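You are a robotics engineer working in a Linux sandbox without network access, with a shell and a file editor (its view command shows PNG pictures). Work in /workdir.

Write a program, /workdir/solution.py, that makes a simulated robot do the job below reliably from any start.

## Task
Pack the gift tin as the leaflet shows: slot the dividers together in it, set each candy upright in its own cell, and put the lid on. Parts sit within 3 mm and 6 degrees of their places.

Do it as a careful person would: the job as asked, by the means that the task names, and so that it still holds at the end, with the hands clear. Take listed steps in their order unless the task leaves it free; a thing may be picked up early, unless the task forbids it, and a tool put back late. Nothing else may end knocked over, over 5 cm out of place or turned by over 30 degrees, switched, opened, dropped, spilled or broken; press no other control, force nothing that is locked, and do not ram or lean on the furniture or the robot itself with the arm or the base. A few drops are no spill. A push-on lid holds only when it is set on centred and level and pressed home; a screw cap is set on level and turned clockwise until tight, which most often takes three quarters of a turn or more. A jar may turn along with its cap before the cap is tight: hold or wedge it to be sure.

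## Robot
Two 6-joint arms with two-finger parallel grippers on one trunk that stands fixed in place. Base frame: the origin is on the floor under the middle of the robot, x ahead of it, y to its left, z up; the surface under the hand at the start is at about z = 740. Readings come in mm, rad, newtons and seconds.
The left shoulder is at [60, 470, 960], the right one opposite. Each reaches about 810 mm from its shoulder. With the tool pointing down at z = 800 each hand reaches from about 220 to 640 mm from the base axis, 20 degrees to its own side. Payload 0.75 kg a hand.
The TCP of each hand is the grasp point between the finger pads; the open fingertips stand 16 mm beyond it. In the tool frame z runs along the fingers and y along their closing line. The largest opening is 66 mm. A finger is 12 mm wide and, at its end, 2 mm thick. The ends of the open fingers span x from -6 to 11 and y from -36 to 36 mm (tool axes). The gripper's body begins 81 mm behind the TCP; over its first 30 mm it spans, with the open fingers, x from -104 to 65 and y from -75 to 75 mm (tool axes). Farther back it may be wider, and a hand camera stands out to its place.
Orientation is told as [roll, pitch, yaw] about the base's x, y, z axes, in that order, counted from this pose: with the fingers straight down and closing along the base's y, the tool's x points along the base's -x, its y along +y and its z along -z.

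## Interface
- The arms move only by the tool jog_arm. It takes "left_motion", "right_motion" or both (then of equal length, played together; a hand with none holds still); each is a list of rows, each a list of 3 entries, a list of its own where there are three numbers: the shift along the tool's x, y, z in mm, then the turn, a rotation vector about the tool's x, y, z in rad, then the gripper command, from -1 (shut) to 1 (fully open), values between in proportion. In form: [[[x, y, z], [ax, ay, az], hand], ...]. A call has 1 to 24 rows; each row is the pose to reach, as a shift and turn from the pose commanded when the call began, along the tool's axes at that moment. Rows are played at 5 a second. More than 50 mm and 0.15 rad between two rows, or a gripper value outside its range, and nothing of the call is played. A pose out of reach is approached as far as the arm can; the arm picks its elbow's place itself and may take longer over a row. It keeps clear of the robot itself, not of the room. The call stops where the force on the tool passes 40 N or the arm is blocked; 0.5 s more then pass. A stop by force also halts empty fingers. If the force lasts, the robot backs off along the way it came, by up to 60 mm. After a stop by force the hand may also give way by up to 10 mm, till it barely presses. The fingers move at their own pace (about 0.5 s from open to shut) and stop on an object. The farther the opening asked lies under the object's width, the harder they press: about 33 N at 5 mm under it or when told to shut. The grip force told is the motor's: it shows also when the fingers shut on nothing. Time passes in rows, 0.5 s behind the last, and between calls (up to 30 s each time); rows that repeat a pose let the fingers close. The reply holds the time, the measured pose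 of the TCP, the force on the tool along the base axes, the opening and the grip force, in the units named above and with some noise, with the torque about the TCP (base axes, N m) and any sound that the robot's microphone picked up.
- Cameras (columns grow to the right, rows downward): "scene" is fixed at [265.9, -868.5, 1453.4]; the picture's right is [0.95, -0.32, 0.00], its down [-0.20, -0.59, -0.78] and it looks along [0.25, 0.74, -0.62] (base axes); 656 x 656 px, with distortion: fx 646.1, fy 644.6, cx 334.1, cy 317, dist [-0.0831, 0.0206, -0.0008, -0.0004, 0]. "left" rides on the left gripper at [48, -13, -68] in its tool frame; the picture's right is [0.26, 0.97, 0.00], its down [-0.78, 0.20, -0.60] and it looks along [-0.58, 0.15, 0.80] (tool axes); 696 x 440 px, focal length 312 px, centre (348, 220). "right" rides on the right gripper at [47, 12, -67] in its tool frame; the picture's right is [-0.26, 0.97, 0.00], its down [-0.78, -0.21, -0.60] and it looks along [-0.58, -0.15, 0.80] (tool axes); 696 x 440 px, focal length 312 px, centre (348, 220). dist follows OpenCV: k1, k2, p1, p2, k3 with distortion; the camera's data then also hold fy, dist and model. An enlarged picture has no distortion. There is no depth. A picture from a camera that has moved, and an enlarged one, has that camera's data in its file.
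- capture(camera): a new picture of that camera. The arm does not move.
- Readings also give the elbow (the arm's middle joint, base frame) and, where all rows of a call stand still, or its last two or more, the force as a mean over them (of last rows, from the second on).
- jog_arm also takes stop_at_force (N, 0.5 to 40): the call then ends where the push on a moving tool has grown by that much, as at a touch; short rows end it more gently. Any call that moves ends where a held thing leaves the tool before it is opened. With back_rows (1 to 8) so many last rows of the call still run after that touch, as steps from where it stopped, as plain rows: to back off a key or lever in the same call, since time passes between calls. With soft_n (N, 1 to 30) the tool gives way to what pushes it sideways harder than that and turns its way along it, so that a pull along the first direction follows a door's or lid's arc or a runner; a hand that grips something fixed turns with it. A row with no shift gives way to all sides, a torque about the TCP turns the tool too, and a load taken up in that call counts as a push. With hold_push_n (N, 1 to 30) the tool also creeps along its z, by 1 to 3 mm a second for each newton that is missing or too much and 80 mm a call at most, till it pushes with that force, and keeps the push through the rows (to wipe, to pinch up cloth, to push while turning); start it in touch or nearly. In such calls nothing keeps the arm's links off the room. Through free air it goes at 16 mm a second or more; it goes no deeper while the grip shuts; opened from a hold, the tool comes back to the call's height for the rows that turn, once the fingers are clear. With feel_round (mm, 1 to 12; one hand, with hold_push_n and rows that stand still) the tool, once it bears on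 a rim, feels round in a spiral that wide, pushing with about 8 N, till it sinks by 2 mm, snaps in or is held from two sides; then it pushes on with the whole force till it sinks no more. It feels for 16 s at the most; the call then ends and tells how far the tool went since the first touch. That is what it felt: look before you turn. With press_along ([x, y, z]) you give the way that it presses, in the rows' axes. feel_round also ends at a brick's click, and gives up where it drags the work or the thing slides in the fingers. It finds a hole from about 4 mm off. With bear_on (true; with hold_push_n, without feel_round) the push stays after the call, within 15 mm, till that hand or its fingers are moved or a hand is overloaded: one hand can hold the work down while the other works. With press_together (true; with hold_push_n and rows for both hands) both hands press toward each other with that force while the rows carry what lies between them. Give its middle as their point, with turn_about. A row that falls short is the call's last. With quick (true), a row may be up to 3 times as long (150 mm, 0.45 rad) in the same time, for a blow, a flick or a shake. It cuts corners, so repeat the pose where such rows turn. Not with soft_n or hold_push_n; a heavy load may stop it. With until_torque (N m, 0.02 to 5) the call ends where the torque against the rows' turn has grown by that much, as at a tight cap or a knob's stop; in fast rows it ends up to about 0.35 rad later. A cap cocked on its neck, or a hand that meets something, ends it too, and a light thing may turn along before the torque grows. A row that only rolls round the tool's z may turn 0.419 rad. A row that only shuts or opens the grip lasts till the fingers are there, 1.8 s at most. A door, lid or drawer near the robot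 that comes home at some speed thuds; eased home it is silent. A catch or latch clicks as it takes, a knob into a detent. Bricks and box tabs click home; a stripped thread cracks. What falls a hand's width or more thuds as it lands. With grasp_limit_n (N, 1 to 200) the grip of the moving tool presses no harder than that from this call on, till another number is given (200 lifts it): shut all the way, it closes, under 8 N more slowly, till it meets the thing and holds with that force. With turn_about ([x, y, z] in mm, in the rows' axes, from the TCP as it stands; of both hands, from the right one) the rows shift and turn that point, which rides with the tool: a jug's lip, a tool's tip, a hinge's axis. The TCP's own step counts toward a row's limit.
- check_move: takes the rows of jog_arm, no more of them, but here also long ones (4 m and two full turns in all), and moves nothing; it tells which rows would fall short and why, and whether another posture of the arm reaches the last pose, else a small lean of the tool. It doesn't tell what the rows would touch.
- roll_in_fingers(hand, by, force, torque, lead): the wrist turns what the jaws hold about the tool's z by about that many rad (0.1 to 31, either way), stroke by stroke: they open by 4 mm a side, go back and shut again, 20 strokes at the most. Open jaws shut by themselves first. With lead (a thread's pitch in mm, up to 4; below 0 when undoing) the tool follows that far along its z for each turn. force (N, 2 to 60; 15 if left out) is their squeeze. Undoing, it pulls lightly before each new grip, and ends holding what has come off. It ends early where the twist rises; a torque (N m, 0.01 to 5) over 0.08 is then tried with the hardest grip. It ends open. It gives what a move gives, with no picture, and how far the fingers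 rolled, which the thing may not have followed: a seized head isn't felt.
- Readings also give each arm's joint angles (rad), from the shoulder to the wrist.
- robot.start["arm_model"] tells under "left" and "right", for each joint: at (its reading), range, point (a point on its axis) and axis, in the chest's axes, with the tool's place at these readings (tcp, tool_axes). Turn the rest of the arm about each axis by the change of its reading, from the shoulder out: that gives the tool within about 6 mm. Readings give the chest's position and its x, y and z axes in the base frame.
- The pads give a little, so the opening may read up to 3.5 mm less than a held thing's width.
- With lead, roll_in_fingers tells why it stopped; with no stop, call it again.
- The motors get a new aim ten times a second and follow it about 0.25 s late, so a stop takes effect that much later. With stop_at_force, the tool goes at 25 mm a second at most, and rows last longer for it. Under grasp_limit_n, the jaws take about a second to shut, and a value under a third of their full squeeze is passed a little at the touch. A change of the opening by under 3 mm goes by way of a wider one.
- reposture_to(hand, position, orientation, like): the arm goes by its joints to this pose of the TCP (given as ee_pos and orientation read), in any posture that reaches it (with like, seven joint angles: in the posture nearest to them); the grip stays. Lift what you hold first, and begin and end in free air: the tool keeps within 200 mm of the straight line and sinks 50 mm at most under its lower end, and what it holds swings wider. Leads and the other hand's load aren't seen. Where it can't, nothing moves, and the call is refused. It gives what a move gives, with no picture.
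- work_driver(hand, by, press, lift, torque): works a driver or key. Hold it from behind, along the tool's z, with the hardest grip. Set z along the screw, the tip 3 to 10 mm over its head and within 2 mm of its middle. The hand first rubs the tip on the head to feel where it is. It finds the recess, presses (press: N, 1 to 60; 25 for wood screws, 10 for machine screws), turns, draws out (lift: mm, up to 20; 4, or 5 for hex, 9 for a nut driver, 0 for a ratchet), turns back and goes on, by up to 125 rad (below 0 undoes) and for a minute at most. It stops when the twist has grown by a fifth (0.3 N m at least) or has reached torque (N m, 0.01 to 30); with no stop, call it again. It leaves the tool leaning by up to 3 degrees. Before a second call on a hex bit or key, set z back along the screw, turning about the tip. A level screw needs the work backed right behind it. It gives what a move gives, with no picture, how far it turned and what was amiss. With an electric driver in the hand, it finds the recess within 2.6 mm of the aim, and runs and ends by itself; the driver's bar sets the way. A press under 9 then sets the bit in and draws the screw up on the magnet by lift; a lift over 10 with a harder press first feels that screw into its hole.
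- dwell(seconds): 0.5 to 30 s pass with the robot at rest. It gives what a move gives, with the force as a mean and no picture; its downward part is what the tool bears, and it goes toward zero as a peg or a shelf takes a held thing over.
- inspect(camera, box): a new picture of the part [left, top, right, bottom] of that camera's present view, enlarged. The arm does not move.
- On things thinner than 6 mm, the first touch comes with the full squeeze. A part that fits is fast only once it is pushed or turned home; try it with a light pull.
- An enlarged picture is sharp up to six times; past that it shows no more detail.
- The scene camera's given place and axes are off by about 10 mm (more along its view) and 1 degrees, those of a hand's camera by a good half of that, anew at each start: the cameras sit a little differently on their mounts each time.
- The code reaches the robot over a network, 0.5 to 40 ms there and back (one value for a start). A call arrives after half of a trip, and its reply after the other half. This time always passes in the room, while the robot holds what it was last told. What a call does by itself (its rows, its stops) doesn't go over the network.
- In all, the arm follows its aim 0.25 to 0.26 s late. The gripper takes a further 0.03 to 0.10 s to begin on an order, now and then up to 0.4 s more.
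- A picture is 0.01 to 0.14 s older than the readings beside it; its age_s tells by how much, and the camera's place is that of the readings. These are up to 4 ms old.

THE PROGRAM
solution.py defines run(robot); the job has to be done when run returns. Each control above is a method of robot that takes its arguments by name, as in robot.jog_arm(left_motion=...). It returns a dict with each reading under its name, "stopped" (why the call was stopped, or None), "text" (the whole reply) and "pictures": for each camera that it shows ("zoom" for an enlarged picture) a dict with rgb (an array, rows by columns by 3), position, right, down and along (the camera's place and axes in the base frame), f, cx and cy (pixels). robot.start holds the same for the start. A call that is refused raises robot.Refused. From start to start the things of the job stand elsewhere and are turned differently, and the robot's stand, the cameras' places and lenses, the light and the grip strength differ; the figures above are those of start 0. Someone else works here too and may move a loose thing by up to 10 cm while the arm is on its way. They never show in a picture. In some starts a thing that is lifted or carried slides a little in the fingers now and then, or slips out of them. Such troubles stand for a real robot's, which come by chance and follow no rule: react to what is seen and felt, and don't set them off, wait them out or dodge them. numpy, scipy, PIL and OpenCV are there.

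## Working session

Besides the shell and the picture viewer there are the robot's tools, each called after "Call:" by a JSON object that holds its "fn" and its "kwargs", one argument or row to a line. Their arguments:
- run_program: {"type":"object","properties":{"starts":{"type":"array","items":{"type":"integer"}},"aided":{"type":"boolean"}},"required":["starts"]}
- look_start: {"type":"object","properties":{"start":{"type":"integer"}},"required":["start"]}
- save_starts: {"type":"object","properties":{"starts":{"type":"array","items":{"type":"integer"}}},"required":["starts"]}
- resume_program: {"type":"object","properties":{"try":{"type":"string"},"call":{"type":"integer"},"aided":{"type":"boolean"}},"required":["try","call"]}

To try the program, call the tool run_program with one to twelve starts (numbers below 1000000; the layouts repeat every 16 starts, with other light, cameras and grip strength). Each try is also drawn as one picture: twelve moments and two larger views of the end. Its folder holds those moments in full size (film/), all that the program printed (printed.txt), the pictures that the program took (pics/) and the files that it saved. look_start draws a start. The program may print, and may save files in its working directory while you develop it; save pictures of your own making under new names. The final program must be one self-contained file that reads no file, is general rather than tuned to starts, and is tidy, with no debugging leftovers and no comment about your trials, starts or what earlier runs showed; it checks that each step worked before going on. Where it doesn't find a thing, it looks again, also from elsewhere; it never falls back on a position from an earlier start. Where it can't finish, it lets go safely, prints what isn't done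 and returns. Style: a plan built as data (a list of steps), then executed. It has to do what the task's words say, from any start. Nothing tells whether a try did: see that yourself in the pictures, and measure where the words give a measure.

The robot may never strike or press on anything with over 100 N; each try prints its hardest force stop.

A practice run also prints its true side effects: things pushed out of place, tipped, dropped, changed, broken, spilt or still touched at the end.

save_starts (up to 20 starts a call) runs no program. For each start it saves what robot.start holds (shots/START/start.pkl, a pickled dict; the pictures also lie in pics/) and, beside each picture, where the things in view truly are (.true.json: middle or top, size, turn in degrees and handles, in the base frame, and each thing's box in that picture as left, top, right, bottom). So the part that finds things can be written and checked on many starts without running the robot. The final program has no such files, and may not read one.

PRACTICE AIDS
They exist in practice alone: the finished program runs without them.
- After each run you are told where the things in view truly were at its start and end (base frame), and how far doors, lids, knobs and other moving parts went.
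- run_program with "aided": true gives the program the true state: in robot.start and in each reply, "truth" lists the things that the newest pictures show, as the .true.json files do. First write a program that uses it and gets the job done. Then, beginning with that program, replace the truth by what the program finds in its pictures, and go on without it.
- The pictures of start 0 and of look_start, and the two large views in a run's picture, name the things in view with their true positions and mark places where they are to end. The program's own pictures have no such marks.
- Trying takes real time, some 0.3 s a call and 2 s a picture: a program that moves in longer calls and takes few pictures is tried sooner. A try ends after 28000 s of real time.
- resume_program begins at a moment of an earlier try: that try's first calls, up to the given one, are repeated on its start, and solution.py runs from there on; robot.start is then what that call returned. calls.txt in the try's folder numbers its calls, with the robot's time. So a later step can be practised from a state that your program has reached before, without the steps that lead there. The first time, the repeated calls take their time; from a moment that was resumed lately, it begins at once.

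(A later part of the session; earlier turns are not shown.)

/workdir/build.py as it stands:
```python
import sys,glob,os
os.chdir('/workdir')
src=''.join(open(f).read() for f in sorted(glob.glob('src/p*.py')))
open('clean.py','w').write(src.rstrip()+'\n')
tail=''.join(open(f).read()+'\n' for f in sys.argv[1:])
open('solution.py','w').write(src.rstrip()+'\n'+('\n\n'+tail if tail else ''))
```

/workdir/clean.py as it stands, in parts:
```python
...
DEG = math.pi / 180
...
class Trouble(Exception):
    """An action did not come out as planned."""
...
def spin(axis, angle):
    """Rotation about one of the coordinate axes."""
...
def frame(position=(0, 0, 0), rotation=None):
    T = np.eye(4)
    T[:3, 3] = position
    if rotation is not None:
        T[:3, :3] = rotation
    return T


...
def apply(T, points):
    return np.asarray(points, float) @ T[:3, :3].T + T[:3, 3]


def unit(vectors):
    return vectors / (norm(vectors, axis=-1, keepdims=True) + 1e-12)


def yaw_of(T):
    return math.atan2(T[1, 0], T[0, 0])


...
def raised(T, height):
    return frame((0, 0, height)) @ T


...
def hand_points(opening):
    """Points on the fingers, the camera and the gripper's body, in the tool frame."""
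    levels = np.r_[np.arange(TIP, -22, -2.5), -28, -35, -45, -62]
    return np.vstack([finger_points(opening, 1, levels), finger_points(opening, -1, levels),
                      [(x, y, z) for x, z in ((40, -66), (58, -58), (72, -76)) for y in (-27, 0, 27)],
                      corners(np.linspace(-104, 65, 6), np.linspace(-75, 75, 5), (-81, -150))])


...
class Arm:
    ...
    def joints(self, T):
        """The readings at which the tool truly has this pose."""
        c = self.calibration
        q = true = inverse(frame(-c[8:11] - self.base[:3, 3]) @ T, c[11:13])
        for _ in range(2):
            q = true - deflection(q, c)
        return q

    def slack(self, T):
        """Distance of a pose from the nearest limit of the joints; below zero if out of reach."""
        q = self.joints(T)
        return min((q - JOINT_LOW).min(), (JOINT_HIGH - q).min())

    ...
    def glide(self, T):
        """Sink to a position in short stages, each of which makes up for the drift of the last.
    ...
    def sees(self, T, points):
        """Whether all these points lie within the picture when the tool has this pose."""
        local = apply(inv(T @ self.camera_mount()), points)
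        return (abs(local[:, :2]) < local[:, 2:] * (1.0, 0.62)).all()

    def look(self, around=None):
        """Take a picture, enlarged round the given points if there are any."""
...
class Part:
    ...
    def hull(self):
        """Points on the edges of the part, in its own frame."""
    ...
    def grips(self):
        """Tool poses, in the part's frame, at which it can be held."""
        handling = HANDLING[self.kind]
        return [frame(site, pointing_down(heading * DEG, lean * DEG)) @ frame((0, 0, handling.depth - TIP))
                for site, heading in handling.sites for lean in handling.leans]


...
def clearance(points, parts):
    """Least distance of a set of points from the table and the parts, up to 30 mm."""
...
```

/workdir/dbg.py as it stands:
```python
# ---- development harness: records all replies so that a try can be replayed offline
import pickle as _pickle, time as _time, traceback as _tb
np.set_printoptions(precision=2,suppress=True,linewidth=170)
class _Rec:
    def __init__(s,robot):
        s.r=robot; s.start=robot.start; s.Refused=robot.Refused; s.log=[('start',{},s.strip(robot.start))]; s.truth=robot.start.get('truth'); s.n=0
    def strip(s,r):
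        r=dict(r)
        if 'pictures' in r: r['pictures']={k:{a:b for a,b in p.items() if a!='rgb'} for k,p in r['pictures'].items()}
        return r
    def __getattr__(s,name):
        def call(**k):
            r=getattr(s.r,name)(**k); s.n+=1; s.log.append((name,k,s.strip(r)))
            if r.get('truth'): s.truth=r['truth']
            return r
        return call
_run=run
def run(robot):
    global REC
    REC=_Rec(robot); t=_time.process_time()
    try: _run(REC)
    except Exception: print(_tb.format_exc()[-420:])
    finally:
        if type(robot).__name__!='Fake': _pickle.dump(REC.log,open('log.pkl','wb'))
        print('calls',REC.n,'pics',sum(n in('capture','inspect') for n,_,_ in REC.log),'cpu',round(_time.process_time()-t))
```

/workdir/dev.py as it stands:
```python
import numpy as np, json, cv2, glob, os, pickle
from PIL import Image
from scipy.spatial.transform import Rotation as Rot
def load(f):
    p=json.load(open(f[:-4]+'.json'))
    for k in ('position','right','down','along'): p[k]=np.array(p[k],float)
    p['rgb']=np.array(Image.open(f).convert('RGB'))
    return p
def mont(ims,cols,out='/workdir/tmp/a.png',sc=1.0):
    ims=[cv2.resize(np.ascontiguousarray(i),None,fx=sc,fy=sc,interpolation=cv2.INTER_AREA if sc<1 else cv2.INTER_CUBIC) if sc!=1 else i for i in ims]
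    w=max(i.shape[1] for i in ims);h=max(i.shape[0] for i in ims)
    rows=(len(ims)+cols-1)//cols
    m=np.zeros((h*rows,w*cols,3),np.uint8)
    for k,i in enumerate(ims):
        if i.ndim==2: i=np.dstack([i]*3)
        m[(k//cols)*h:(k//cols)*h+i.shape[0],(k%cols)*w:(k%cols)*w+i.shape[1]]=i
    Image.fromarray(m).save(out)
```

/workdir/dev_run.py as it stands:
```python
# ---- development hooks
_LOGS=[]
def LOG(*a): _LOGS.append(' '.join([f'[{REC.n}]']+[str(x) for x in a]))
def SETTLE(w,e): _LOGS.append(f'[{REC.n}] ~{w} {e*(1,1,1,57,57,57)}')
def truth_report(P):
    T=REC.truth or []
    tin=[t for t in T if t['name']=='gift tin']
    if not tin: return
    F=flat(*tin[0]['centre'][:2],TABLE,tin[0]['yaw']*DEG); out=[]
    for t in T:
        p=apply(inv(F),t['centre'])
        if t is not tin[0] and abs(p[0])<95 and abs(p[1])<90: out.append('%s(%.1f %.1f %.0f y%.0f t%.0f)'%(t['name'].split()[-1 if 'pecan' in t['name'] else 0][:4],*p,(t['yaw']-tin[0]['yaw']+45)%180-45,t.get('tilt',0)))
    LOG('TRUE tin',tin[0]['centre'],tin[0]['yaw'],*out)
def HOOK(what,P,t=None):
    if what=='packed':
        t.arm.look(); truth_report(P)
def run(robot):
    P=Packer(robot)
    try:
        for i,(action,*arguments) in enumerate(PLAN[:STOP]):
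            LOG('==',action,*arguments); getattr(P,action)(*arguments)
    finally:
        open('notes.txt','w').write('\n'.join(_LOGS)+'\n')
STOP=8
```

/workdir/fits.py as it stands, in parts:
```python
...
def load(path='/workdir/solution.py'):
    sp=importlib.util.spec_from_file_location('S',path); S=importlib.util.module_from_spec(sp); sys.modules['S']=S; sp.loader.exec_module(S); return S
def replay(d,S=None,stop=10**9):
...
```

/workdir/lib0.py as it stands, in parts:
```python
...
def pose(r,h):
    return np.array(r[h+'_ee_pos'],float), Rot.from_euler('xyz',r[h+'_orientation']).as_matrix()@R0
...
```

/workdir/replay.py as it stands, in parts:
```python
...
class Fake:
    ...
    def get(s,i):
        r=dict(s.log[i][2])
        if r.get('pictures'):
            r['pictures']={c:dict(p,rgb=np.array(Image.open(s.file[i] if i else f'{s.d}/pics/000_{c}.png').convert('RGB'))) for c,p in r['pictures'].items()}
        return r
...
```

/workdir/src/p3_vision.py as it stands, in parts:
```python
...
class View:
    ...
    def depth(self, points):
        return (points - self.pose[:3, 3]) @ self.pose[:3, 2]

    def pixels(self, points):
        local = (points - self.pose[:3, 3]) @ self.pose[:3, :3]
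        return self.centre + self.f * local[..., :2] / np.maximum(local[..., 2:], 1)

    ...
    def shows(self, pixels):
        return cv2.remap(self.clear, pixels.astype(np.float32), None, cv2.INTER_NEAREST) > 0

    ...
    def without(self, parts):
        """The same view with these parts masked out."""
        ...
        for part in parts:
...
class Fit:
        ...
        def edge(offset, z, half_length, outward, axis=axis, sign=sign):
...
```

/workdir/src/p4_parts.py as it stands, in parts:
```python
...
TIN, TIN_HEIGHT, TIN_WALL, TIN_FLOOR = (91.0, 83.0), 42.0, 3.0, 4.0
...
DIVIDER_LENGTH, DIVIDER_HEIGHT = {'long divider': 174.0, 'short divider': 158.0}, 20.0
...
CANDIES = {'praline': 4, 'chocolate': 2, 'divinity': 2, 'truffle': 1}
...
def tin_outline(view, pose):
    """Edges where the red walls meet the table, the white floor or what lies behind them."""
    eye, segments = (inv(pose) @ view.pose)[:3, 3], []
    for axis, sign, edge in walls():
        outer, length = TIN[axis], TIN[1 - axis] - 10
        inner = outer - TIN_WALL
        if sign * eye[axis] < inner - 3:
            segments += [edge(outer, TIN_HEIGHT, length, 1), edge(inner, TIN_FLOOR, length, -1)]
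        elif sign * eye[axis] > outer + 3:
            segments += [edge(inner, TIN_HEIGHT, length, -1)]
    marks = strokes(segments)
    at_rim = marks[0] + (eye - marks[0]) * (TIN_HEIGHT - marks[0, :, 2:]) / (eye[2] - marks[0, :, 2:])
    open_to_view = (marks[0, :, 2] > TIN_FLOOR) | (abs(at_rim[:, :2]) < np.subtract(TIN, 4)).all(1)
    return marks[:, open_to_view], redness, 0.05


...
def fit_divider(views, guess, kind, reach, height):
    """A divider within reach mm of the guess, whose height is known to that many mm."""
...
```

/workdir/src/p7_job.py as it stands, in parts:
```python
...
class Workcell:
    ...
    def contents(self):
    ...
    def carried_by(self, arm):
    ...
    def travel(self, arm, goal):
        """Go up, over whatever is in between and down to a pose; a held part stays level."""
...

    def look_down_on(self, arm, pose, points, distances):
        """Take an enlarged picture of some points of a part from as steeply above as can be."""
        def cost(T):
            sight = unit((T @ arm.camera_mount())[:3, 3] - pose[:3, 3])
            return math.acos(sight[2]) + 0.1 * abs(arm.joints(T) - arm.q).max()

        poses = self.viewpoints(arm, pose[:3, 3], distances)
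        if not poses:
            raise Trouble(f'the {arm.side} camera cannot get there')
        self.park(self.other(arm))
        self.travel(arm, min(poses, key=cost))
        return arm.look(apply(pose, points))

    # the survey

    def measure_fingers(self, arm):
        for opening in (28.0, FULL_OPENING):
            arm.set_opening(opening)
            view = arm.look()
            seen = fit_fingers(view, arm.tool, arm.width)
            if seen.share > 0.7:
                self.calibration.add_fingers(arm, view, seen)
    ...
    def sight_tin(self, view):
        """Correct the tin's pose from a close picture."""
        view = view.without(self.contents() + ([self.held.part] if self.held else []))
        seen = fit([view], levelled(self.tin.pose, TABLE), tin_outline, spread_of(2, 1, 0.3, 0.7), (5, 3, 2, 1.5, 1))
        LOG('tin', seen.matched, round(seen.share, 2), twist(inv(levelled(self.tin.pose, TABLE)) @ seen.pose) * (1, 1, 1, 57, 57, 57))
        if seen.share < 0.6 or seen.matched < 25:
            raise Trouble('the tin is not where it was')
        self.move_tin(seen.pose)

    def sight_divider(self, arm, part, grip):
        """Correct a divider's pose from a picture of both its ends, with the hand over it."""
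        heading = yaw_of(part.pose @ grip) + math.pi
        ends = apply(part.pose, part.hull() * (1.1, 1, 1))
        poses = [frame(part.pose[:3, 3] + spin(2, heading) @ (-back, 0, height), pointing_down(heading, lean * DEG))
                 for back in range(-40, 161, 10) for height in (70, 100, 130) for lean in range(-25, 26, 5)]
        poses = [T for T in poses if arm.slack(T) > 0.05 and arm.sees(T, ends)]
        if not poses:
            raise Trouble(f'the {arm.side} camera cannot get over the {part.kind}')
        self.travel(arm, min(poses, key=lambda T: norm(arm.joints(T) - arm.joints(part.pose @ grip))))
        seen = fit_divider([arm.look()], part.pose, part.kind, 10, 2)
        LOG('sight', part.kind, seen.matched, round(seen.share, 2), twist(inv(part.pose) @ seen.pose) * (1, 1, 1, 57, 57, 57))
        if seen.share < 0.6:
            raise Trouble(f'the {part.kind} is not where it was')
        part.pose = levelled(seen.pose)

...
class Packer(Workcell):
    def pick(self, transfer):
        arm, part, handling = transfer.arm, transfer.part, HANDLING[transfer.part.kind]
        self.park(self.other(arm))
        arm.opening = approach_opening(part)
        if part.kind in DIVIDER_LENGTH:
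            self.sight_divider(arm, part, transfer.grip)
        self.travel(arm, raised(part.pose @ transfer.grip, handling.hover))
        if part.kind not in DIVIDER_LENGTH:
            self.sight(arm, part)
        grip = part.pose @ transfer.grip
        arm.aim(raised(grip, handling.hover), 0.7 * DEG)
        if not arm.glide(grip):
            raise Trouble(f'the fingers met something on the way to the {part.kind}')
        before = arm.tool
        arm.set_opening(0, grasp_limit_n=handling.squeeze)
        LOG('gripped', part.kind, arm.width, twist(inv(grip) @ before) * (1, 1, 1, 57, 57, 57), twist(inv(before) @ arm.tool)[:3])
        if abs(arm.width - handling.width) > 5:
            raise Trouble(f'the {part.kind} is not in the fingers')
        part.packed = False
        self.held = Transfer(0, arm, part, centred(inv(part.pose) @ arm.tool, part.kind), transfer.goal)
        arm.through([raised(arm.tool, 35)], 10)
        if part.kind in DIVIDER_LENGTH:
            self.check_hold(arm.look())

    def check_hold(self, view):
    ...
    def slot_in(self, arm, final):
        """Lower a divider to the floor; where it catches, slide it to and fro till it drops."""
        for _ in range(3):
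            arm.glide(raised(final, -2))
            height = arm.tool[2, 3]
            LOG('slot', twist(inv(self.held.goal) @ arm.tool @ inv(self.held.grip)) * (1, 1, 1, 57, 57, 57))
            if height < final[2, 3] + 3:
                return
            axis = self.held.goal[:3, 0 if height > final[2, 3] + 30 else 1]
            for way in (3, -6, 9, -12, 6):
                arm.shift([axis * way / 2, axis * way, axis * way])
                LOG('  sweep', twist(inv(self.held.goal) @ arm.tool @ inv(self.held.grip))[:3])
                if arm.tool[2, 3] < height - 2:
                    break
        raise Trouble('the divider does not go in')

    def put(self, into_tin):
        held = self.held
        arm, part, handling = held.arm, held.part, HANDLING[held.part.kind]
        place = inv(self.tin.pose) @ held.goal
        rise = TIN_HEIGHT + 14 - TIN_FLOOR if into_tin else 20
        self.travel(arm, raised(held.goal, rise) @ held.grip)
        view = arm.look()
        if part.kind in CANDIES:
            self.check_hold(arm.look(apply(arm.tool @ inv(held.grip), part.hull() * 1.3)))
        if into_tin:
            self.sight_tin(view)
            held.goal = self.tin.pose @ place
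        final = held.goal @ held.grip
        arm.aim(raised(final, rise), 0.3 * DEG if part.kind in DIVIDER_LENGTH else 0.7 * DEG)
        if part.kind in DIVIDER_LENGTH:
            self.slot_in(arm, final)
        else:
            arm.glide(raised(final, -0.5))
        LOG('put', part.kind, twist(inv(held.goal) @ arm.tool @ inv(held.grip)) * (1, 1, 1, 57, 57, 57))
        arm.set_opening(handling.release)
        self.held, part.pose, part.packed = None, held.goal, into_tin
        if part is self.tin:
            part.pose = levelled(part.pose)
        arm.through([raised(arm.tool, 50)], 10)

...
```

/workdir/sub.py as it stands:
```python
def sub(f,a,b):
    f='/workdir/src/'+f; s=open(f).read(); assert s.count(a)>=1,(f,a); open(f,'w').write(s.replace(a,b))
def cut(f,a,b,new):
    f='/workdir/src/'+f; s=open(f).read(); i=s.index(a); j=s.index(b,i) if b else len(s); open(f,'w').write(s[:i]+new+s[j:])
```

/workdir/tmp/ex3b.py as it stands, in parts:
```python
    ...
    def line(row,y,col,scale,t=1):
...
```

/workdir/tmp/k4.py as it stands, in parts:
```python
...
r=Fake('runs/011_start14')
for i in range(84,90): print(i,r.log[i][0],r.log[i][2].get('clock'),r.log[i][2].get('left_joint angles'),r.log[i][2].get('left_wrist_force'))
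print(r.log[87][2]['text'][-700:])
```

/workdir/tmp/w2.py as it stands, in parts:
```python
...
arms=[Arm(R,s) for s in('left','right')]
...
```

```bash
cd /workdir; cat > tmp/e1.py <<'EOF'
import sys; sys.path.insert(0,'/workdir')
from sub import *
sub('p4_parts.py','edge(inner, TIN_FLOOR, length, -1)','edge(inner - 0.3, TIN_FLOOR, length, -1)')
sub('p7_job.py','(5, 3, 2, 1.5, 1))','(6, 4, 3, 2, 1.5))')
cut('p7_job.py','    def look_down_on(','    # the survey','''    def overview(self, arm, near, points):
        """Take a picture of all these points from a pose that is much like the given one."""
        heading, leans = -unit(near[:3, 0] * (1, 1, 0)), [0] if self.carried_by(arm) else range(-40, 21, 5)
        poses = [frame(near[:3, 3] - back * heading + (0, 0, up), near[:3, :3] @ spin(1, -lean * DEG))
                 for back in range(-60, 181, 15) for up in range(60, 181, 20) for lean in leans]
        poses = [T for T in poses if arm.sees(T, points) and arm.slack(T) > 0.05]
        if not poses:
            raise Trouble(f'the {arm.side} camera cannot get a good view')
        self.travel(arm, min(poses, key=lambda T: norm(arm.joints(T) - arm.joints(near))))
        return arm.look()

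''')
cut('p7_job.py','        heading = yaw_of(part.pose @ grip)',"        LOG('sight', part.kind",'''        view = self.overview(arm, part.pose @ grip, apply(part.pose, part.hull() * (1.1, 1, 1)))
        seen = fit_divider([view], part.pose, part.kind, 10, 2)
''')
sub('p7_job.py','''        self.travel(arm, raised(held.goal, rise) @ held.grip)
        view = arm.look()
        if part.kind in CANDIES:
            self.check_hold(arm.look(apply(arm.tool @ inv(held.grip), part.hull() * 1.3)))
        if into_tin:
            self.sight_tin(view)
            held.goal = self.tin.pose @ place
''','''        if part.kind in DIVIDER_LENGTH:
            self.sight_tin(self.overview(arm, held.goal @ held.grip, apply(self.tin.pose, self.tin.hull() * (0.9, 0.9, 1))))
            held.goal = self.tin.pose @ place
        self.travel(arm, raised(held.goal, rise) @ held.grip)
        if part.kind in CANDIES:
            self.check_hold(arm.look(apply(arm.tool @ inv(held.grip), part.hull() * 1.3)))
        if into_tin:
            self.sight_tin(arm.look())
            held.goal = self.tin.pose @ place
''')
sub('p7_job.py','''        view = view.without(self.contents() +''','''        if self.held:
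            self.held.part.pose = self.held.arm.tool @ inv(self.held.grip)
        view = view.without(self.contents() +''')
sub('p7_job.py','arm.glide(raised(final, -0.5))','arm.glide(raised(final, -2))')
EOF
python tmp/e1.py; python build.py dev_run.py dbg.py; python -c "import solution"
cat > notes.sh <<'EOF'
#!/bin/bash
# notes.sh RUNPREFIX [from-pattern]
for d in /workdir/runs/$1*; do echo "## $(basename $d)"; grep -v '~' $d/notes.txt | sed -n "/${2:-.}/,\$p" | sed 's/  */ /g'; done
EOF
chmod +x notes.sh
```

```text
(no output)
```

Call:
{"fn": "run_program", "kwargs": {
  "starts": [2,7],
  "aided": true
}}

```text
start 2: the program ran to its end; ended at 356 s after 198 calls; force stops 0; side effects: gt long1 is still touched; picture: runs/021_start2/film.png
truly, at the start (base frame, mm): gift tin middle [392.0, -86.0, 761.0], turned 18.0 degrees; short divider middle [373.0, 211.0, 756.0], turned 5.0 degrees; long divider middle [377.0, 171.0, 756.0], turned 5.0 degrees; short divider middle [381.0, 131.0, 756.0], turned 5.0 degrees; long divider middle [384.0, 91.0, 756.0], turned 5.0 degrees; pecan praline middle [454.0, -222.0, 755.0], turned 0.0 degrees; divinity candy middle [615.0, -273.0, 755.0], turned -50.0 degrees; pecan chocolate middle [608.0, -72.0, 755.0], turned 155.0 degrees; pecan praline middle [395.0, -377.0, 759.0], turned 92.0 degrees; foil truffle middle [681.0, -291.0, 755.0], turned 152.0 degrees; pecan praline middle [596.0, -434.0, 755.0], turned -165.0 degrees; pecan chocolate middle [602.0, -185.0, 755.0], turned 75.0 degrees; divinity candy middle [666.0, -153.0, 755.0], turned -120.0 degrees; pecan praline middle [420.0, -458.0, 759.0], turned 146.0 degrees; window lid middle [610.0, 182.0, 759.0], turned -89.0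 degrees; candy tray middle [385.0, -367.0, 744.0], turned -85.0 degrees
truly, at the end (base frame, mm): gift tin middle [363.0, -24.0, 761.0], turned 7.0 degrees; short divider middle [373.0, 214.0, 756.0], turned 5.0 degrees; long divider middle [361.0, -4.0, 753.0], turned -173.0 degrees; short divider middle [380.0, 134.0, 756.0], turned 5.0 degrees; long divider middle [411.0, 183.0, 930.0], turned -60.0 degrees; pecan praline middle [454.0, -222.0, 755.0], turned 0.0 degrees; divinity candy middle [615.0, -273.0, 755.0], turned -50.0 degrees; pecan chocolate middle [608.0, -72.0, 755.0], turned 155.0 degrees; pecan praline middle [395.0, -377.0, 759.0], turned 92.0 degrees; foil truffle middle [681.0, -291.0, 755.0], turned 152.0 degrees; pecan praline middle [596.0, -434.0, 755.0], turned -165.0 degrees; pecan chocolate middle [602.0, -185.0, 755.0], turned 75.0 degrees; divinity candy middle [666.0, -153.0, 755.0], turned -120.0 degrees; pecan praline middle [420.0, -458.0, 759.0], turned 146.0 degrees; window lid middle [610.0, 182.0, 759.0], turned -89.0 degrees; divider block middle [378.0, 154.0, 747.0], turned -85.0 degrees
^^
  File "solution.py", line 1324, in put
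    self.sight_tin(self.overview(arm, held.goal @ held.grip, apply(self.tin.pose, self.tin.hull() * (0.9, 0.9, 1))))
    ~~~~~~~~~~~~~~^^^^^^^^^^^^^^^^^^^^^^^^^^^^^^^^^^^^^^^^^^^^^^^^^^^^^^^^^^^^^^^^^^^^^^^^^^^^^^^^^^^^^^^^^^^^^^^^^^
  File "solution.py", line 1233, in sight_tin
    raise Trouble('the tin is not where it was')
<run_path>.Trouble: the tin is not where it was

calls 198 pics 51 cpu 18

start 7: the program ran to its end; ended at 356 s after 202 calls; force stops 0; side effects: gt long1 is still touched; picture: runs/021_start7/film.png
truly, at the start (base frame, mm): gift tin middle [561.0, 142.0, 761.0], turned -180.0 degrees; short divider middle [424.0, 405.0, 756.0], turned -20.0 degrees; long divider middle [410.0, 367.0, 756.0], turned -20.0 degrees; short divider middle [397.0, 329.0, 756.0], turned -20.0 degrees; long divider middle [383.0, 292.0, 756.0], turned -20.0 degrees; pecan praline middle [434.0, -324.0, 755.0], turned -172.0 degrees; divinity candy middle [654.0, -320.0, 755.0], turned 134.0 degrees; pecan chocolate middle [386.0, 111.0, 755.0], turned -65.0 degrees; pecan praline middle [535.0, -158.0, 759.0], turned -110.0 degrees; foil truffle middle [316.0, 69.0, 755.0], turned -164.0 degrees; pecan praline middle [314.0, -74.0, 755.0], turned 98.0 degrees; pecan chocolate middle [598.0, 1.0, 755.0], turned 25.0 degrees; divinity candy middle [572.0, -89.0, 759.0], turned 3.0 degrees; pecan praline middle [685.0, -229.0, 755.0], turned -56.0 degrees; window lid middle [734.0, 407.0, 759.0], turned -4.0 degrees; candy tray middle [473.0, -169.0, 744.0], turned -90.0 degrees
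truly, at the end (base frame, mm): gift tin middle [354.0, 49.0, 761.0], turned -179.0 degrees; short divider middle [424.0, 405.0, 756.0], turned -20.0 degrees; long divider middle [411.0, 367.0, 756.0], turned -20.0 degrees; short divider middle [397.0, 330.0, 756.0], turned -20.0 degrees; long divider middle [336.0, -20.0, 815.0], turned 89.0 degrees; pecan praline middle [434.0, -324.0, 755.0], turned -172.0 degrees; divinity candy middle [654.0, -320.0, 755.0], turned 134.0 degrees; pecan chocolate middle [438.0, -142.0, 759.0], turned -7.0 degrees; pecan praline middle [535.0, -158.0, 759.0], turned -110.0 degrees; foil truffle middle [435.0, -222.0, 759.0], turned -110.0 degrees; pecan praline middle [314.0, -74.0, 755.0], turned 98.0 degrees; pecan chocolate middle [598.0, 1.0, 755.0], turned 25.0 degrees; divinity candy middle [572.0, -89.0, 759.0], turned 3.0 degrees; pecan praline middle [685.0, -229.0, 755.0], turned -56.0 degrees; window lid middle [734.0, 407.0, 759.0], turned -4.0 degrees; candy tray middle [473.0, -169.0, 744.0], turned -90.0 degrees
^^
  File "solution.py", line 1324, in put
    self.sight_tin(self.overview(arm, held.goal @ held.grip, apply(self.tin.pose, self.tin.hull() * (0.9, 0.9, 1))))
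    ~~~~~~~~~~~~~~^^^^^^^^^^^^^^^^^^^^^^^^^^^^^^^^^^^^^^^^^^^^^^^^^^^^^^^^^^^^^^^^^^^^^^^^^^^^^^^^^^^^^^^^^^^^^^^^^^
  File "solution.py", line 1233, in sight_tin
    raise Trouble('the tin is not where it was')
<run_path>.Trouble: the tin is not where it was

calls 202 pics 50 cpu 17
```

```bash
cd /workdir; ./notes.sh 021 '== pack'
```

```text
## 021_start2
[137] == pack long divider 0 0.5
[137] transfer left long divider [374.91 169.89] -> [355.78 -0.77] lean -5
[141] sight long divider 88 1.0 [ 0.21 1.91 -0.38 0. 0. -0.56]
[150] gripped long divider 0.9 [ 0.69 1.7 0.2 -0. 0.16 0.02] [0.29 0.15 1.12]
[152] hold 13 0.81 [ 0. 0.01 0. -0. -0. -0.01]
[155] tin 104 0.96 [-1.14 0.74 -0.33 0.04 -0.02 -0.14]
[157] tin 82 0.8 [ 0. 0.25 -0.28 0.03 -0.06 -0.2 ]
[168] slot [ 0.07 3.45 6.32 1.98 0.47 -0.22]
[169] sweep [-0.04 3.45 6.34]
[170] sweep [-0.06 3.45 6.29]
[171] sweep [-0.22 3.68 6.28]
[172] sweep [0.18 0.69 6.07]
[173] sweep [0.16 0.16 6.12]
[176] slot [-0.15 0.95 6.23 1.76 0.48 -0.2 ]
[177] sweep [-1.97 3.65 6.13]
[178] sweep [-2.03 3.89 6.17]
[179] sweep [-1.71 3.18 -2.75]
[179] slot [-1.71 3.18 -2.75 1.18 0.26 -0.31]
[179] put long divider [-1.71 3.18 -2.75 1.18 0.26 -0.31]
[182] TRUE tin [363.0, -24.0, 761.0] 7.0 long(0.5 20.1 13 y0 t0)
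[182] == pack long divider 0 -0.5
[182] transfer left long divider [383.27 90.33] -> [490. 40.] lean 5
[185] sight long divider 88 1.0 [-0.57 3.58 0.13 0. -0. -0.78]
[194] gripped long divider 0.8 [ 1.82 1.42 1.95 -0.29 0.41 0.08] [-0.4 -0.85 0.15]
[196] hold 13 0.81 [-0. -0.02 -0. 0. 0. -0.02]
[198] tin 75 0.53 [-0.1 0.83 -0.01 -0.14 -0.04 -0.26]
## 021_start7
[185] == pack long divider 0 0.5
[185] transfer left long divider [376.5 291.99] -> [332.08 54.75] lean 0
[188] sight long divider 86 0.98 [ 2.79 -0.37 -0.33 -0. 0. 1.12]
[197] gripped long divider 0.8 [ 0.82 0.65 -0.56 -0.01 -0.09 -0.3 ] [0.26 0.18 0.41]
[199] hold 15 0.75 [ 0. 0.07 0. -0. 0. -0.13]
[202] tin 29 0.29 [ 0.02 0.69 -0.11 0.01 0. 0.03]
```

```bash
cd /workdir; sed -n '/^\[157\] tin/,/^\[179\] put/p' runs/021_start2/notes.txt | grep '~' | sed 's/  */ /g'; cat > tmp/q.py <<'EOF'
import sys; sys.path.insert(0,'/workdir')
from fits import *
np.set_printoptions(precision=2,suppress=True,linewidth=170)
log=pickle.load(open('/workdir/runs/021_start2/log.pkl','rb'))
for i in range(157,182):
    n,k,r=log[i]; T=r.get('truth') or []
    print(i,n[:3],r.get('left_wrist_force'),[(t['centre'],t['yaw'],t['tilt']) for t in T if t['name']=='gift tin' or (t['name']=='long divider' and t['centre'][1]<50)])
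S,F=replay('/workdir/runs/021_start7')
for i,v,g,o,a,r in F:
    if o is S.tin_outline and 150<i<186: print(i,r.matched,round(r.share,2),r.pose[:3,3],round(np.degrees(S.yaw_of(r.pose))))
EOF
python tmp/q.py; python fits.py 021_start2 155,157,198 021_start7 202
```

```text
[158] ~aim [-0.45 0.08 -2.46 0.17 -0.05 0.19]
[158] ~glide [ -0.45 0.08 -56.46 0.17 -0.05 0.19]
[159] ~glide [ -0.34 0.27 -47.93 0.11 -0.06 0.19]
[160] ~glide [ 0.87 -0.15 -40.4 0.16 -0.05 0.21]
[161] ~glide [ 0.59 0.14 -30.77 0.11 -0.12 0.21]
[162] ~glide [ 0.91 0.51 -21.94 0. -0.24 0.21]
[163] ~glide [ 0.72 1.11 -16.59 0.32 0.01 0.14]
[164] ~glide [ 0.13 2.31 -16.07 0.54 0.09 0.05]
[165] ~glide [ -0.15 3.01 -11.31 1.03 0.37 -0. ]
[166] ~glide [ 0.06 2.71 -8.47 1.25 0.49 0.14]
[167] ~glide [-0.13 2.81 -8.36 1.37 0.44 0.15]
[173] ~glide [ 0.47 -0.68 -8.1 1.8 0.69 0.33]
[174] ~glide [ 0.27 -0.38 -8.03 1.58 0.57 0.24]
[175] ~glide [ 0.17 -0.18 -7.92 1.63 0.68 0.31]
[179] ~glide [-1.91 2.39 0.76 1.14 0.41 0.31]
157 cap None [([361.0, -26.0, 761.0], 7.0, 0), ([359.0, -1.0, 805.0], -172.0, 0)]
158 jog [0.8, -1.7, 1.5] [([361.0, -26.0, 761.0], 7.0, 0), ([360.0, -1.0, 809.0], -173.0, 0)]
159 jog [0.5, -1.2, 1.4] [([361.0, -26.0, 761.0], 7.0, 0), ([360.0, -1.0, 800.0], -173.0, 0)]
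160 jog [1.0, -1.6, 2.0] [([361.0, -26.0, 761.0], 7.0, 0), ([359.0, -1.0, 793.0], -173.0, 0)]
161 jog [1.2, -1.4, 1.5] [([361.0, -26.0, 761.0], 7.0, 0), ([359.0, -1.0, 783.0], -173.0, 0)]
162 jog [-0.3, -0.6, 0.1] [([361.0, -26.0, 761.0], 7.0, 0), ([359.0, -1.0, 775.0], -173.0, 0)]
163 jog [-0.3, 0.8, 4.1] [([361.0, -26.0, 761.0], 7.0, 0), ([359.0, -2.0, 769.0], -173.0, 0)]
164 jog [1.1, -1.4, 14.0] [([361.0, -26.0, 761.0], 7.0, 0), ([359.0, -3.0, 769.0], -172.0, 0)]
165 jog [-0.2, -2.8, 6.4] [([362.0, -26.0, 761.0], 7.0, 0), ([360.0, -4.0, 764.0], -172.0, 4)]
166 jog [1.9, -3.5, 9.5] [([362.0, -26.0, 761.0], 7.0, 0), ([360.0, -4.0, 761.0], -172.0, 6)]
167 jog [1.3, -4.6, 16.3] [([362.0, -26.0, 761.0], 7.0, 0), ([360.0, -4.0, 761.0], -172.0, 6)]
168 jog [1.6, -6.5, 17.0] [([362.0, -26.0, 761.0], 7.0, 0), ([360.0, -4.0, 761.0], -172.0, 6)]
169 jog [-5.0, 6.1, 14.8] [([362.0, -26.0, 761.0], 7.0, 0), ([360.0, -4.0, 761.0], -172.0, 6)]
170 jog [3.6, -9.6, 15.8] [([362.0, -26.0, 761.0], 7.0, 0), ([360.0, -4.0, 761.0], -172.0, 6)]
171 jog [-8.6, 10.4, 17.9] [([362.0, -26.0, 761.0], 7.0, 0), ([360.0, -4.0, 761.0], -172.0, 6)]
172 jog [5.2, -12.6, 14.0] [([362.0, -23.0, 761.0], 7.0, 0), ([359.0, -1.0, 761.0], -172.0, 6)]
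173 jog [-4.1, 3.7, 14.5] [([362.0, -23.0, 761.0], 7.0, 0), ([359.0, -1.0, 761.0], -172.0, 6)]
174 jog [-7.7, 7.9, 16.6] [([362.0, -23.0, 761.0], 7.0, 0), ([360.0, -1.0, 761.0], -172.0, 6)]
175 jog [-6.0, 6.6, 19.5] [([362.0, -23.0, 761.0], 7.0, 0), ([360.0, -1.0, 761.0], -172.0, 6)]
176 jog [-6.4, 7.7, 21.3] [([362.0, -23.0, 761.0], 7.0, 0), ([360.0, -1.0, 761.0], -172.0, 6)]
177 jog [-9.6, 12.3, 22.9] [([363.0, -25.0, 761.0], 6.0, 0), ([362.0, -4.0, 761.0], -173.0, 6)]
178 jog [0.4, -2.6, 22.0] [([363.0, -25.0, 761.0], 6.0, 0), ([362.0, -4.0, 761.0], -173.0, 6)]
179 jog [-7.7, 9.3, 17.0] [([363.0, -24.0, 761.0], 7.0, 0), ([361.0, -4.0, 753.0], -173.0, 1)]
180 jog [-2.4, 3.0, 1.0] [([363.0, -24.0, 761.0], 7.0, 0), ([361.0, -4.0, 753.0], -173.0, 0)]
181 jog [-0.9, 0.8, -3.1] [([363.0, -24.0, 761.0], 7.0, 0), ([361.0, -4.0, 753.0], -173.0, 0)]
160 111 0.81 [352.76  44.53 735.43] 1
160 111 0.81 [352.63  44.91 735.66] 1
160 114 0.84 [360.08  45.66 736.07] 92
163 73 0.62 [362.78  40.58 736.97] 91
163 108 0.88 [352.54  48.7  738.49] 1
163 89 0.75 [352.18  42.27 738.78] 92
166 108 0.82 [352.61  44.44 736.  ] 0
166 108 0.82 [352.53  44.67 736.14] 0
166 111 0.83 [359.95  45.45 736.58] 92
168 107 0.8 [361.18  41.35 734.97] 92
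168 110 0.83 [352.95  42.71 735.91] 0
168 109 0.81 [360.69  42.8  735.86] 92
171 112 0.9 [351.76  48.78 739.23] 1
171 113 0.91 [351.94  48.6  739.1 ] 1
171 91 0.72 [349.05  55.51 742.21] 91
175 177 0.79 [350.94  50.38 743.41] 1
175 178 0.8 [350.97  50.49 743.24] 1
175 125 0.55 [361.1   49.57 731.77] 91
177 130 0.89 [349.47  50.   739.9 ] 1
177 126 0.87 [349.45  49.99 739.88] 1
177 85 0.59 [357.18  52.01 739.6 ] 92
180 143 0.73 [349.61  46.89 742.51] 1
180 146 0.74 [349.73  46.81 742.14] 1
180 90 0.45 [358.34  38.84 739.65] 91
182 146 0.74 [349.94  47.37 741.52] 1
182 144 0.73 [349.97  47.36 741.46] 1
182 69 0.34 [356.91  53.04 739.28] 90
185 119 0.76 [354.78  56.05 735.56] 1
185 114 0.73 [354.93  55.62 736.01] 3
185 123 0.81 [364.5   59.57 732.73] 90
155 104 0.96
157 82 0.8
198 75 0.53
202 29 0.29
```

View /workdir/tmp/a.png

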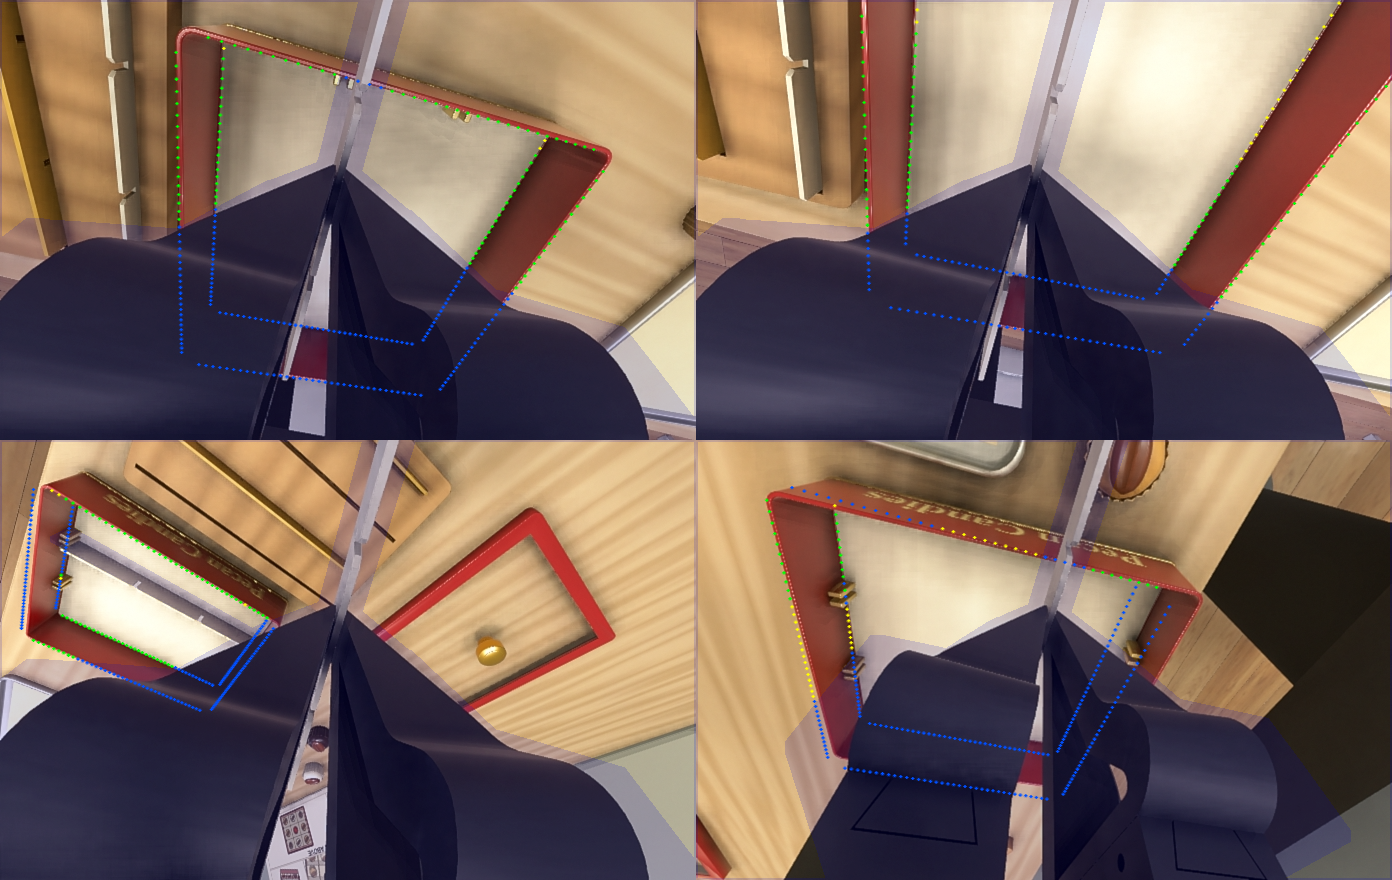

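```bash
cd /workdir; cat > tmp/q.py <<'EOF'
import sys; sys.path.insert(0,'/workdir')
from fits import *
np.set_printoptions(precision=2,suppress=True,linewidth=170)
S,F=replay('/workdir/runs/021_start2'); ims=[]
def crop(v,pose,centre,lines,r=9,n=380):
    u=v.pixels(S.apply(pose,centre)); h=r*v.f/v.depth(S.apply(pose,centre)); k=n/(2*h)
    M=np.array([[k,0,n/2-k*u[0]],[0,k,n/2-k*u[1]]]); im=np.clip(cv2.warpAffine(v.rgb,M,(n,n),flags=cv2.INTER_CUBIC),0,255).astype(np.uint8)
    for a,b in lines:
        p=(v.pixels(S.apply(pose,[a,b]))-u)*k+n/2; cv2.line(im,*[tuple((q*8).astype(int).tolist()) for q in p],(0,255,0),1,cv2.LINE_AA,3)
    return im
for i,v,g,o,a,r in F:
    if o is S.tin_outline and r.share>.85 and a[-1][0]==6:
        v=v[0]; print(i,(S.inv(r.pose)@v.pose)[:3,3])
        for sx in(1,-1):
            for sy in (1,-1):
                c=(sx*85,sy*26.67,19)
                if v.shows(v.pixels(S.apply(r.pose,c))[None,None])[0,0] or (i==155 and sx*(S.inv(r.pose)@v.pose)[0,3]>0): ims.append(crop(v,r.pose,c,[((sx*88,sy*26.67+d,19),(sx*82,sy*26.67+d,19)) for d in(-1.5,1.5)]))
    if i==152: ims.append(crop(v[0],r.pose,(-30 if (S.inv(r.pose)@v[0].pose)[0,3]<0 else 30,0,20),[((-60,d,20),(60,d,20)) for d in(-1,1)]))
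mont(ims[:8],4)
EOF
python tmp/q.py
```

```text
80 [-102.69  -48.42  130.27]
155 [102.27  32.16 158.65]
```

View /workdir/tmp/a.png

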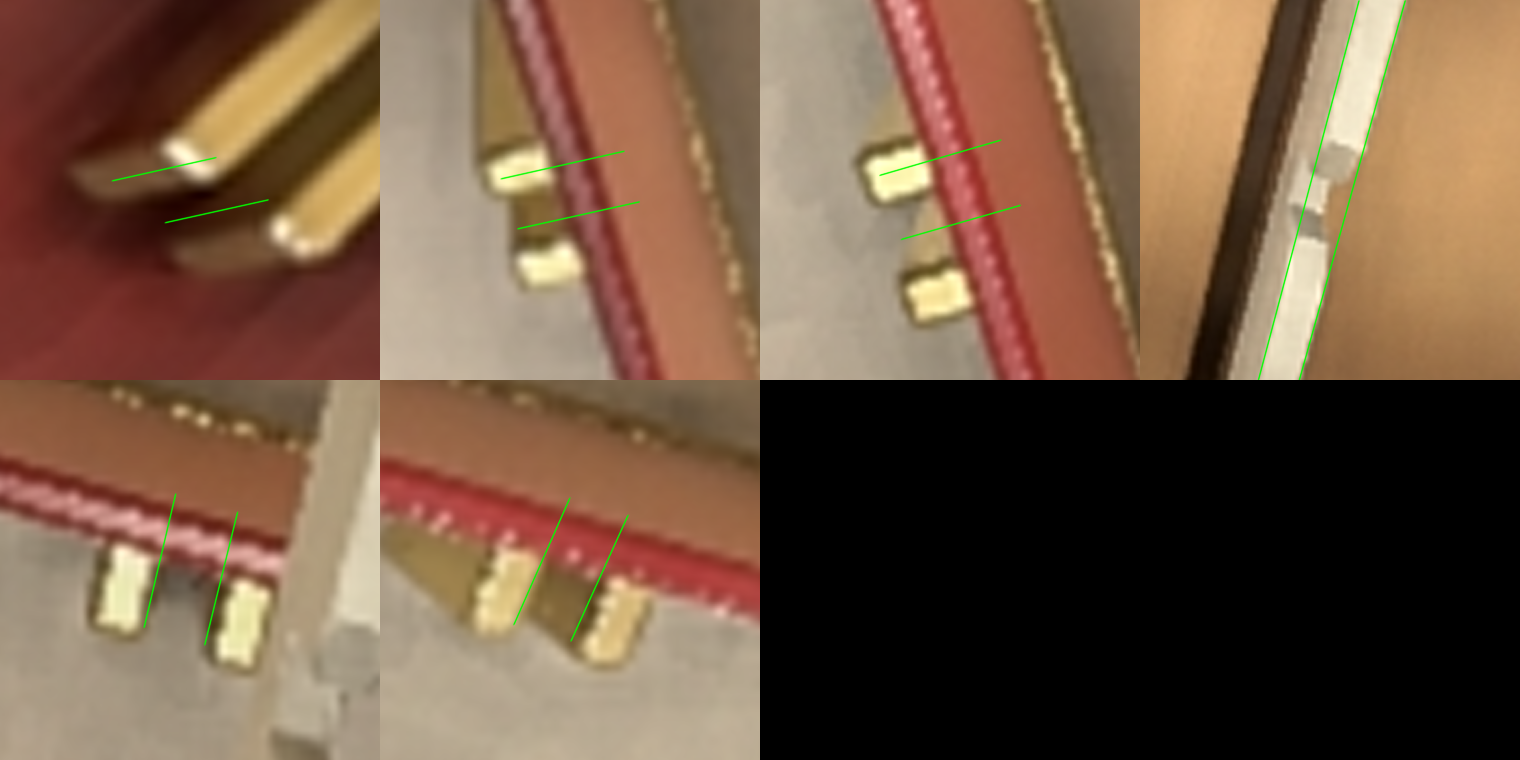

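```bash
cd /workdir; cat > tmp/q.py <<'EOF'
import sys; sys.path.insert(0,'/workdir')
from fits import *
np.set_printoptions(precision=2,suppress=True,linewidth=170)
S=load(); op=S.plan_transfer
def pt(arms,part,goals,parts):
    r=op(arms,part,goals,parts)
    if r is None and 'divider' in part.kind and len(goals)==2 and not hasattr(S,'done'):
        S.done=1; others=[o for o in parts if o is not part]
        print(part.pose[:3,3],goals[0][:3,3],file=sys.stderr)
        for g in part.grips():
            a=arms[0]; row=[round(min(a.slack(T),a.slack(S.raised(T,55))),2) for T in [part.pose@g]+[x@g for x in goals]]
            if max(row[1:])>-.1: print(round(-np.degrees(np.arcsin(g[2,0]))),row,[round(S.clearance(S.apply(x@g,S.hand_points(12)),others),1) for x in goals],a.joints(goals[int(np.argmax(row[1:]))]@g),file=sys.stderr)
    return r
S.plan_transfer=pt
replay('/workdir/runs/021_start2',S)
EOF
python tmp/q.py; cat tmp/w2.py
```

```text
import sys,time; sys.path.insert(0,'/workdir')
from tools import *
from tmp.lay import layout
KIND={'pecan praline':'praline','pecan chocolate':'chocolate','divinity candy':'divinity','foil truffle':'truffle','gift tin':'tin','window lid':'lid','candy tray':'tray','long divider':'long divider','short divider':'short divider'}
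class R: start=pickle.load(open('/workdir/shots/0/start.pkl','rb'))
arms=[Arm(R,s) for s in('left','right')]
def world(s):
    T=layout(s); parts=[]
    for t in T:
        if t['name'] in KIND:
            k=KIND[t['name']]; parts.append(Part(k,flat(*t['centre'][:2],TABLE+(6 if 'divider' in k else 4 if k in CANDIES and t['centre'][2]>757 else 0),np.radians(t['yaw']))))
        if t['name']=='leaflet': parts.append(Part('leaflet',flat(t['centre'][0]-92,t['centre'][1],TABLE)@frame((0,0,0),spin(1,27*DEG))@frame((50,0,0))))
    D=[p for p in parts if 'divider' in p.kind]; c=np.mean([p.pose[:2,3] for p in D],0); parts.append(Part('rack',flat(*c,TABLE,yaw_of(D[0].pose))))
    return parts
JOB=[('long divider',0,.5),('long divider',0,-.5),('short divider',.5,0),('short divider',-.5,0),('praline',-1,1),('praline',-1,0),('praline',1,0),('praline',1,-1),('chocolate',1,1),('chocolate',-1,-1),('divinity',0,1),('divinity',0,-1),('truffle',0,0),('lid',0,0)]
def d(t): return t.arm.side[0]+'%d'%round(np.degrees(math.asin(t.grip[0,2]*0+(t.grip[2,0]))))+'(%.0f)'%t.score
def sim(parts):
    t0=time.time(); tin=[p for p in parts if p.kind=='tin'][0]; st=stations(tin,arms,parts)[0]; out=[]
    if st is not tin.pose:
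        ghost=Part('tin',st)
        for c in in_the_way(st,parts):
            t=plan_restaging(arms,c,[],parts+[ghost]); out.append('clear:'+(d(t) if t else 'FAIL'))
            if t: c.pose=t.goal
        t=plan_transfer(arms,tin,[st],parts); out.append('tin:'+(d(t) if t else 'FAIL')); tin.pose=st
    for k,i,j in JOB:
        goal=tin.pose@flat(i*CELL[0],j*CELL[1],30 if k=='lid' else 4,90*DEG*(k=='short divider')); G=turned(k,goal)
        cs=[p for p in parts if p.kind==k and not p.packed]
        ts=[t for t in (plan_transfer(arms,p,G,parts) for p in cs) if t]; pre=''
        if not ts and k in CANDIES:
            for p in cs:
                t=plan_restaging(arms,p,G,parts)
                if t: p.pose=t.goal; pre='*'+d(t); ts=[plan_transfer(arms,p,G,parts)]; break
        if not ts: out.append(k[0]+':FAIL'); p=cs[0]; p.pose=goal; p.packed=True; continue
        t=max(ts,key=lambda t:t.score); t.part.pose=t.goal; t.part.packed=True; out.append(k[0]+':'+pre+d(t))
    return st[:2,3].round(),round(np.degrees(yaw_of(st))%180),' '.join(out),round(time.time()-t0)
if __name__=='__main__':
  for s in range(int(sys.argv[1]),16,2): print(s,*sim(world(s)),flush=True)[383.27  90.33 746.  ] [361.38 -52.83 743.71]
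-20 [np.float64(0.3), np.float64(-0.22), np.float64(0.13)] [np.float64(9.8), np.float64(9.8)] [-1.16  1.08  0.8   0.35  1.16  1.77]
-15 [np.float64(0.35), np.float64(-0.22), np.float64(0.11)] [np.float64(10.0), np.float64(10.0)] [-1.13  1.1   0.74  0.25  1.21  1.84]
-10 [np.float64(0.39), np.float64(-0.22), np.float64(0.08)] [np.float64(10.3), np.float64(10.3)] [-1.1   1.13  0.66  0.16  1.27  1.91]
-5 [np.float64(0.43), np.float64(-0.22), np.float64(0.03)] [np.float64(10.6), np.float64(10.6)] [-1.07  1.18  0.56  0.07  1.35  1.96]
5 [np.float64(0.49), np.float64(0.03), np.float64(-0.22)] [np.float64(10.5), np.float64(10.5)] [-1.07  1.18  0.56  0.07  1.35 -1.18]
10 [np.float64(0.51), np.float64(0.08), np.float64(-0.22)] [np.float64(10.1), np.float64(10.1)] [-1.1   1.13  0.66  0.16  1.27 -1.23]
15 [np.float64(0.53), np.float64(0.11), np.float64(-0.22)] [np.float64(9.7), np.float64(9.7)] [-1.13  1.1   0.74  0.25  1.21 -1.3 ]
20 [np.float64(0.54), np.float64(0.13), np.float64(-0.22)] [np.float64(9.4), np.float64(9.4)] [-1.16  1.08  0.8   0.35  1.16 -1.37]
25 [np.float64(0.54), np.float64(0.14), np.float64(-0.22)] [np.float64(9.1), np.float64(9.1)] [-1.19  1.07  0.85  0.45  1.13 -1.45]
-20 [np.float64(0.54), np.float64(0.13), np.float64(-0.22)] [np.float64(9.8), np.float64(9.8)] [-1.16  1.08  0.8   0.35  1.16  1.77]
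-15 [np.float64(0.53), np.float64(0.11), np.float64(-0.22)] [np.float64(10.0), np.float64(10.0)] [-1.13  1.1   0.74  0.25  1.21  1.84]
-10 [np.float64(0.51), np.float64(0.08), np.float64(-0.22)] [np.float64(10.3), np.float64(10.3)] [-1.1   1.13  0.66  0.16  1.27  1.91]
-5 [np.float64(0.49), np.float64(0.03), np.float64(-0.22)] [np.float64(10.6), np.float64(10.6)] [-1.07  1.18  0.56  0.07  1.35  1.96]
5 [np.float64(0.43), np.float64(-0.22), np.float64(0.03)] [np.float64(10.5), np.float64(10.5)] [-1.07  1.18  0.56  0.07  1.35 -1.18]
10 [np.float64(0.39), np.float64(-0.22), np.float64(0.08)] [np.float64(10.1), np.float64(10.1)] [-1.1   1.13  0.66  0.16  1.27 -1.23]
15 [np.float64(0.35), np.float64(-0.22), np.float64(0.11)] [np.float64(9.7), np.float64(9.7)] [-1.13  1.1   0.74  0.25  1.21 -1.3 ]
20 [np.float64(0.3), np.float64(-0.22), np.float64(0.13)] [np.float64(9.4), np.float64(9.4)] [-1.16  1.08  0.8   0.35  1.16 -1.37]
25 [np.float64(0.24), np.float64(-0.22), np.float64(0.14)] [np.float64(9.1), np.float64(9.1)] [-1.19  1.07  0.85  0.45  1.13 -1.45]
```

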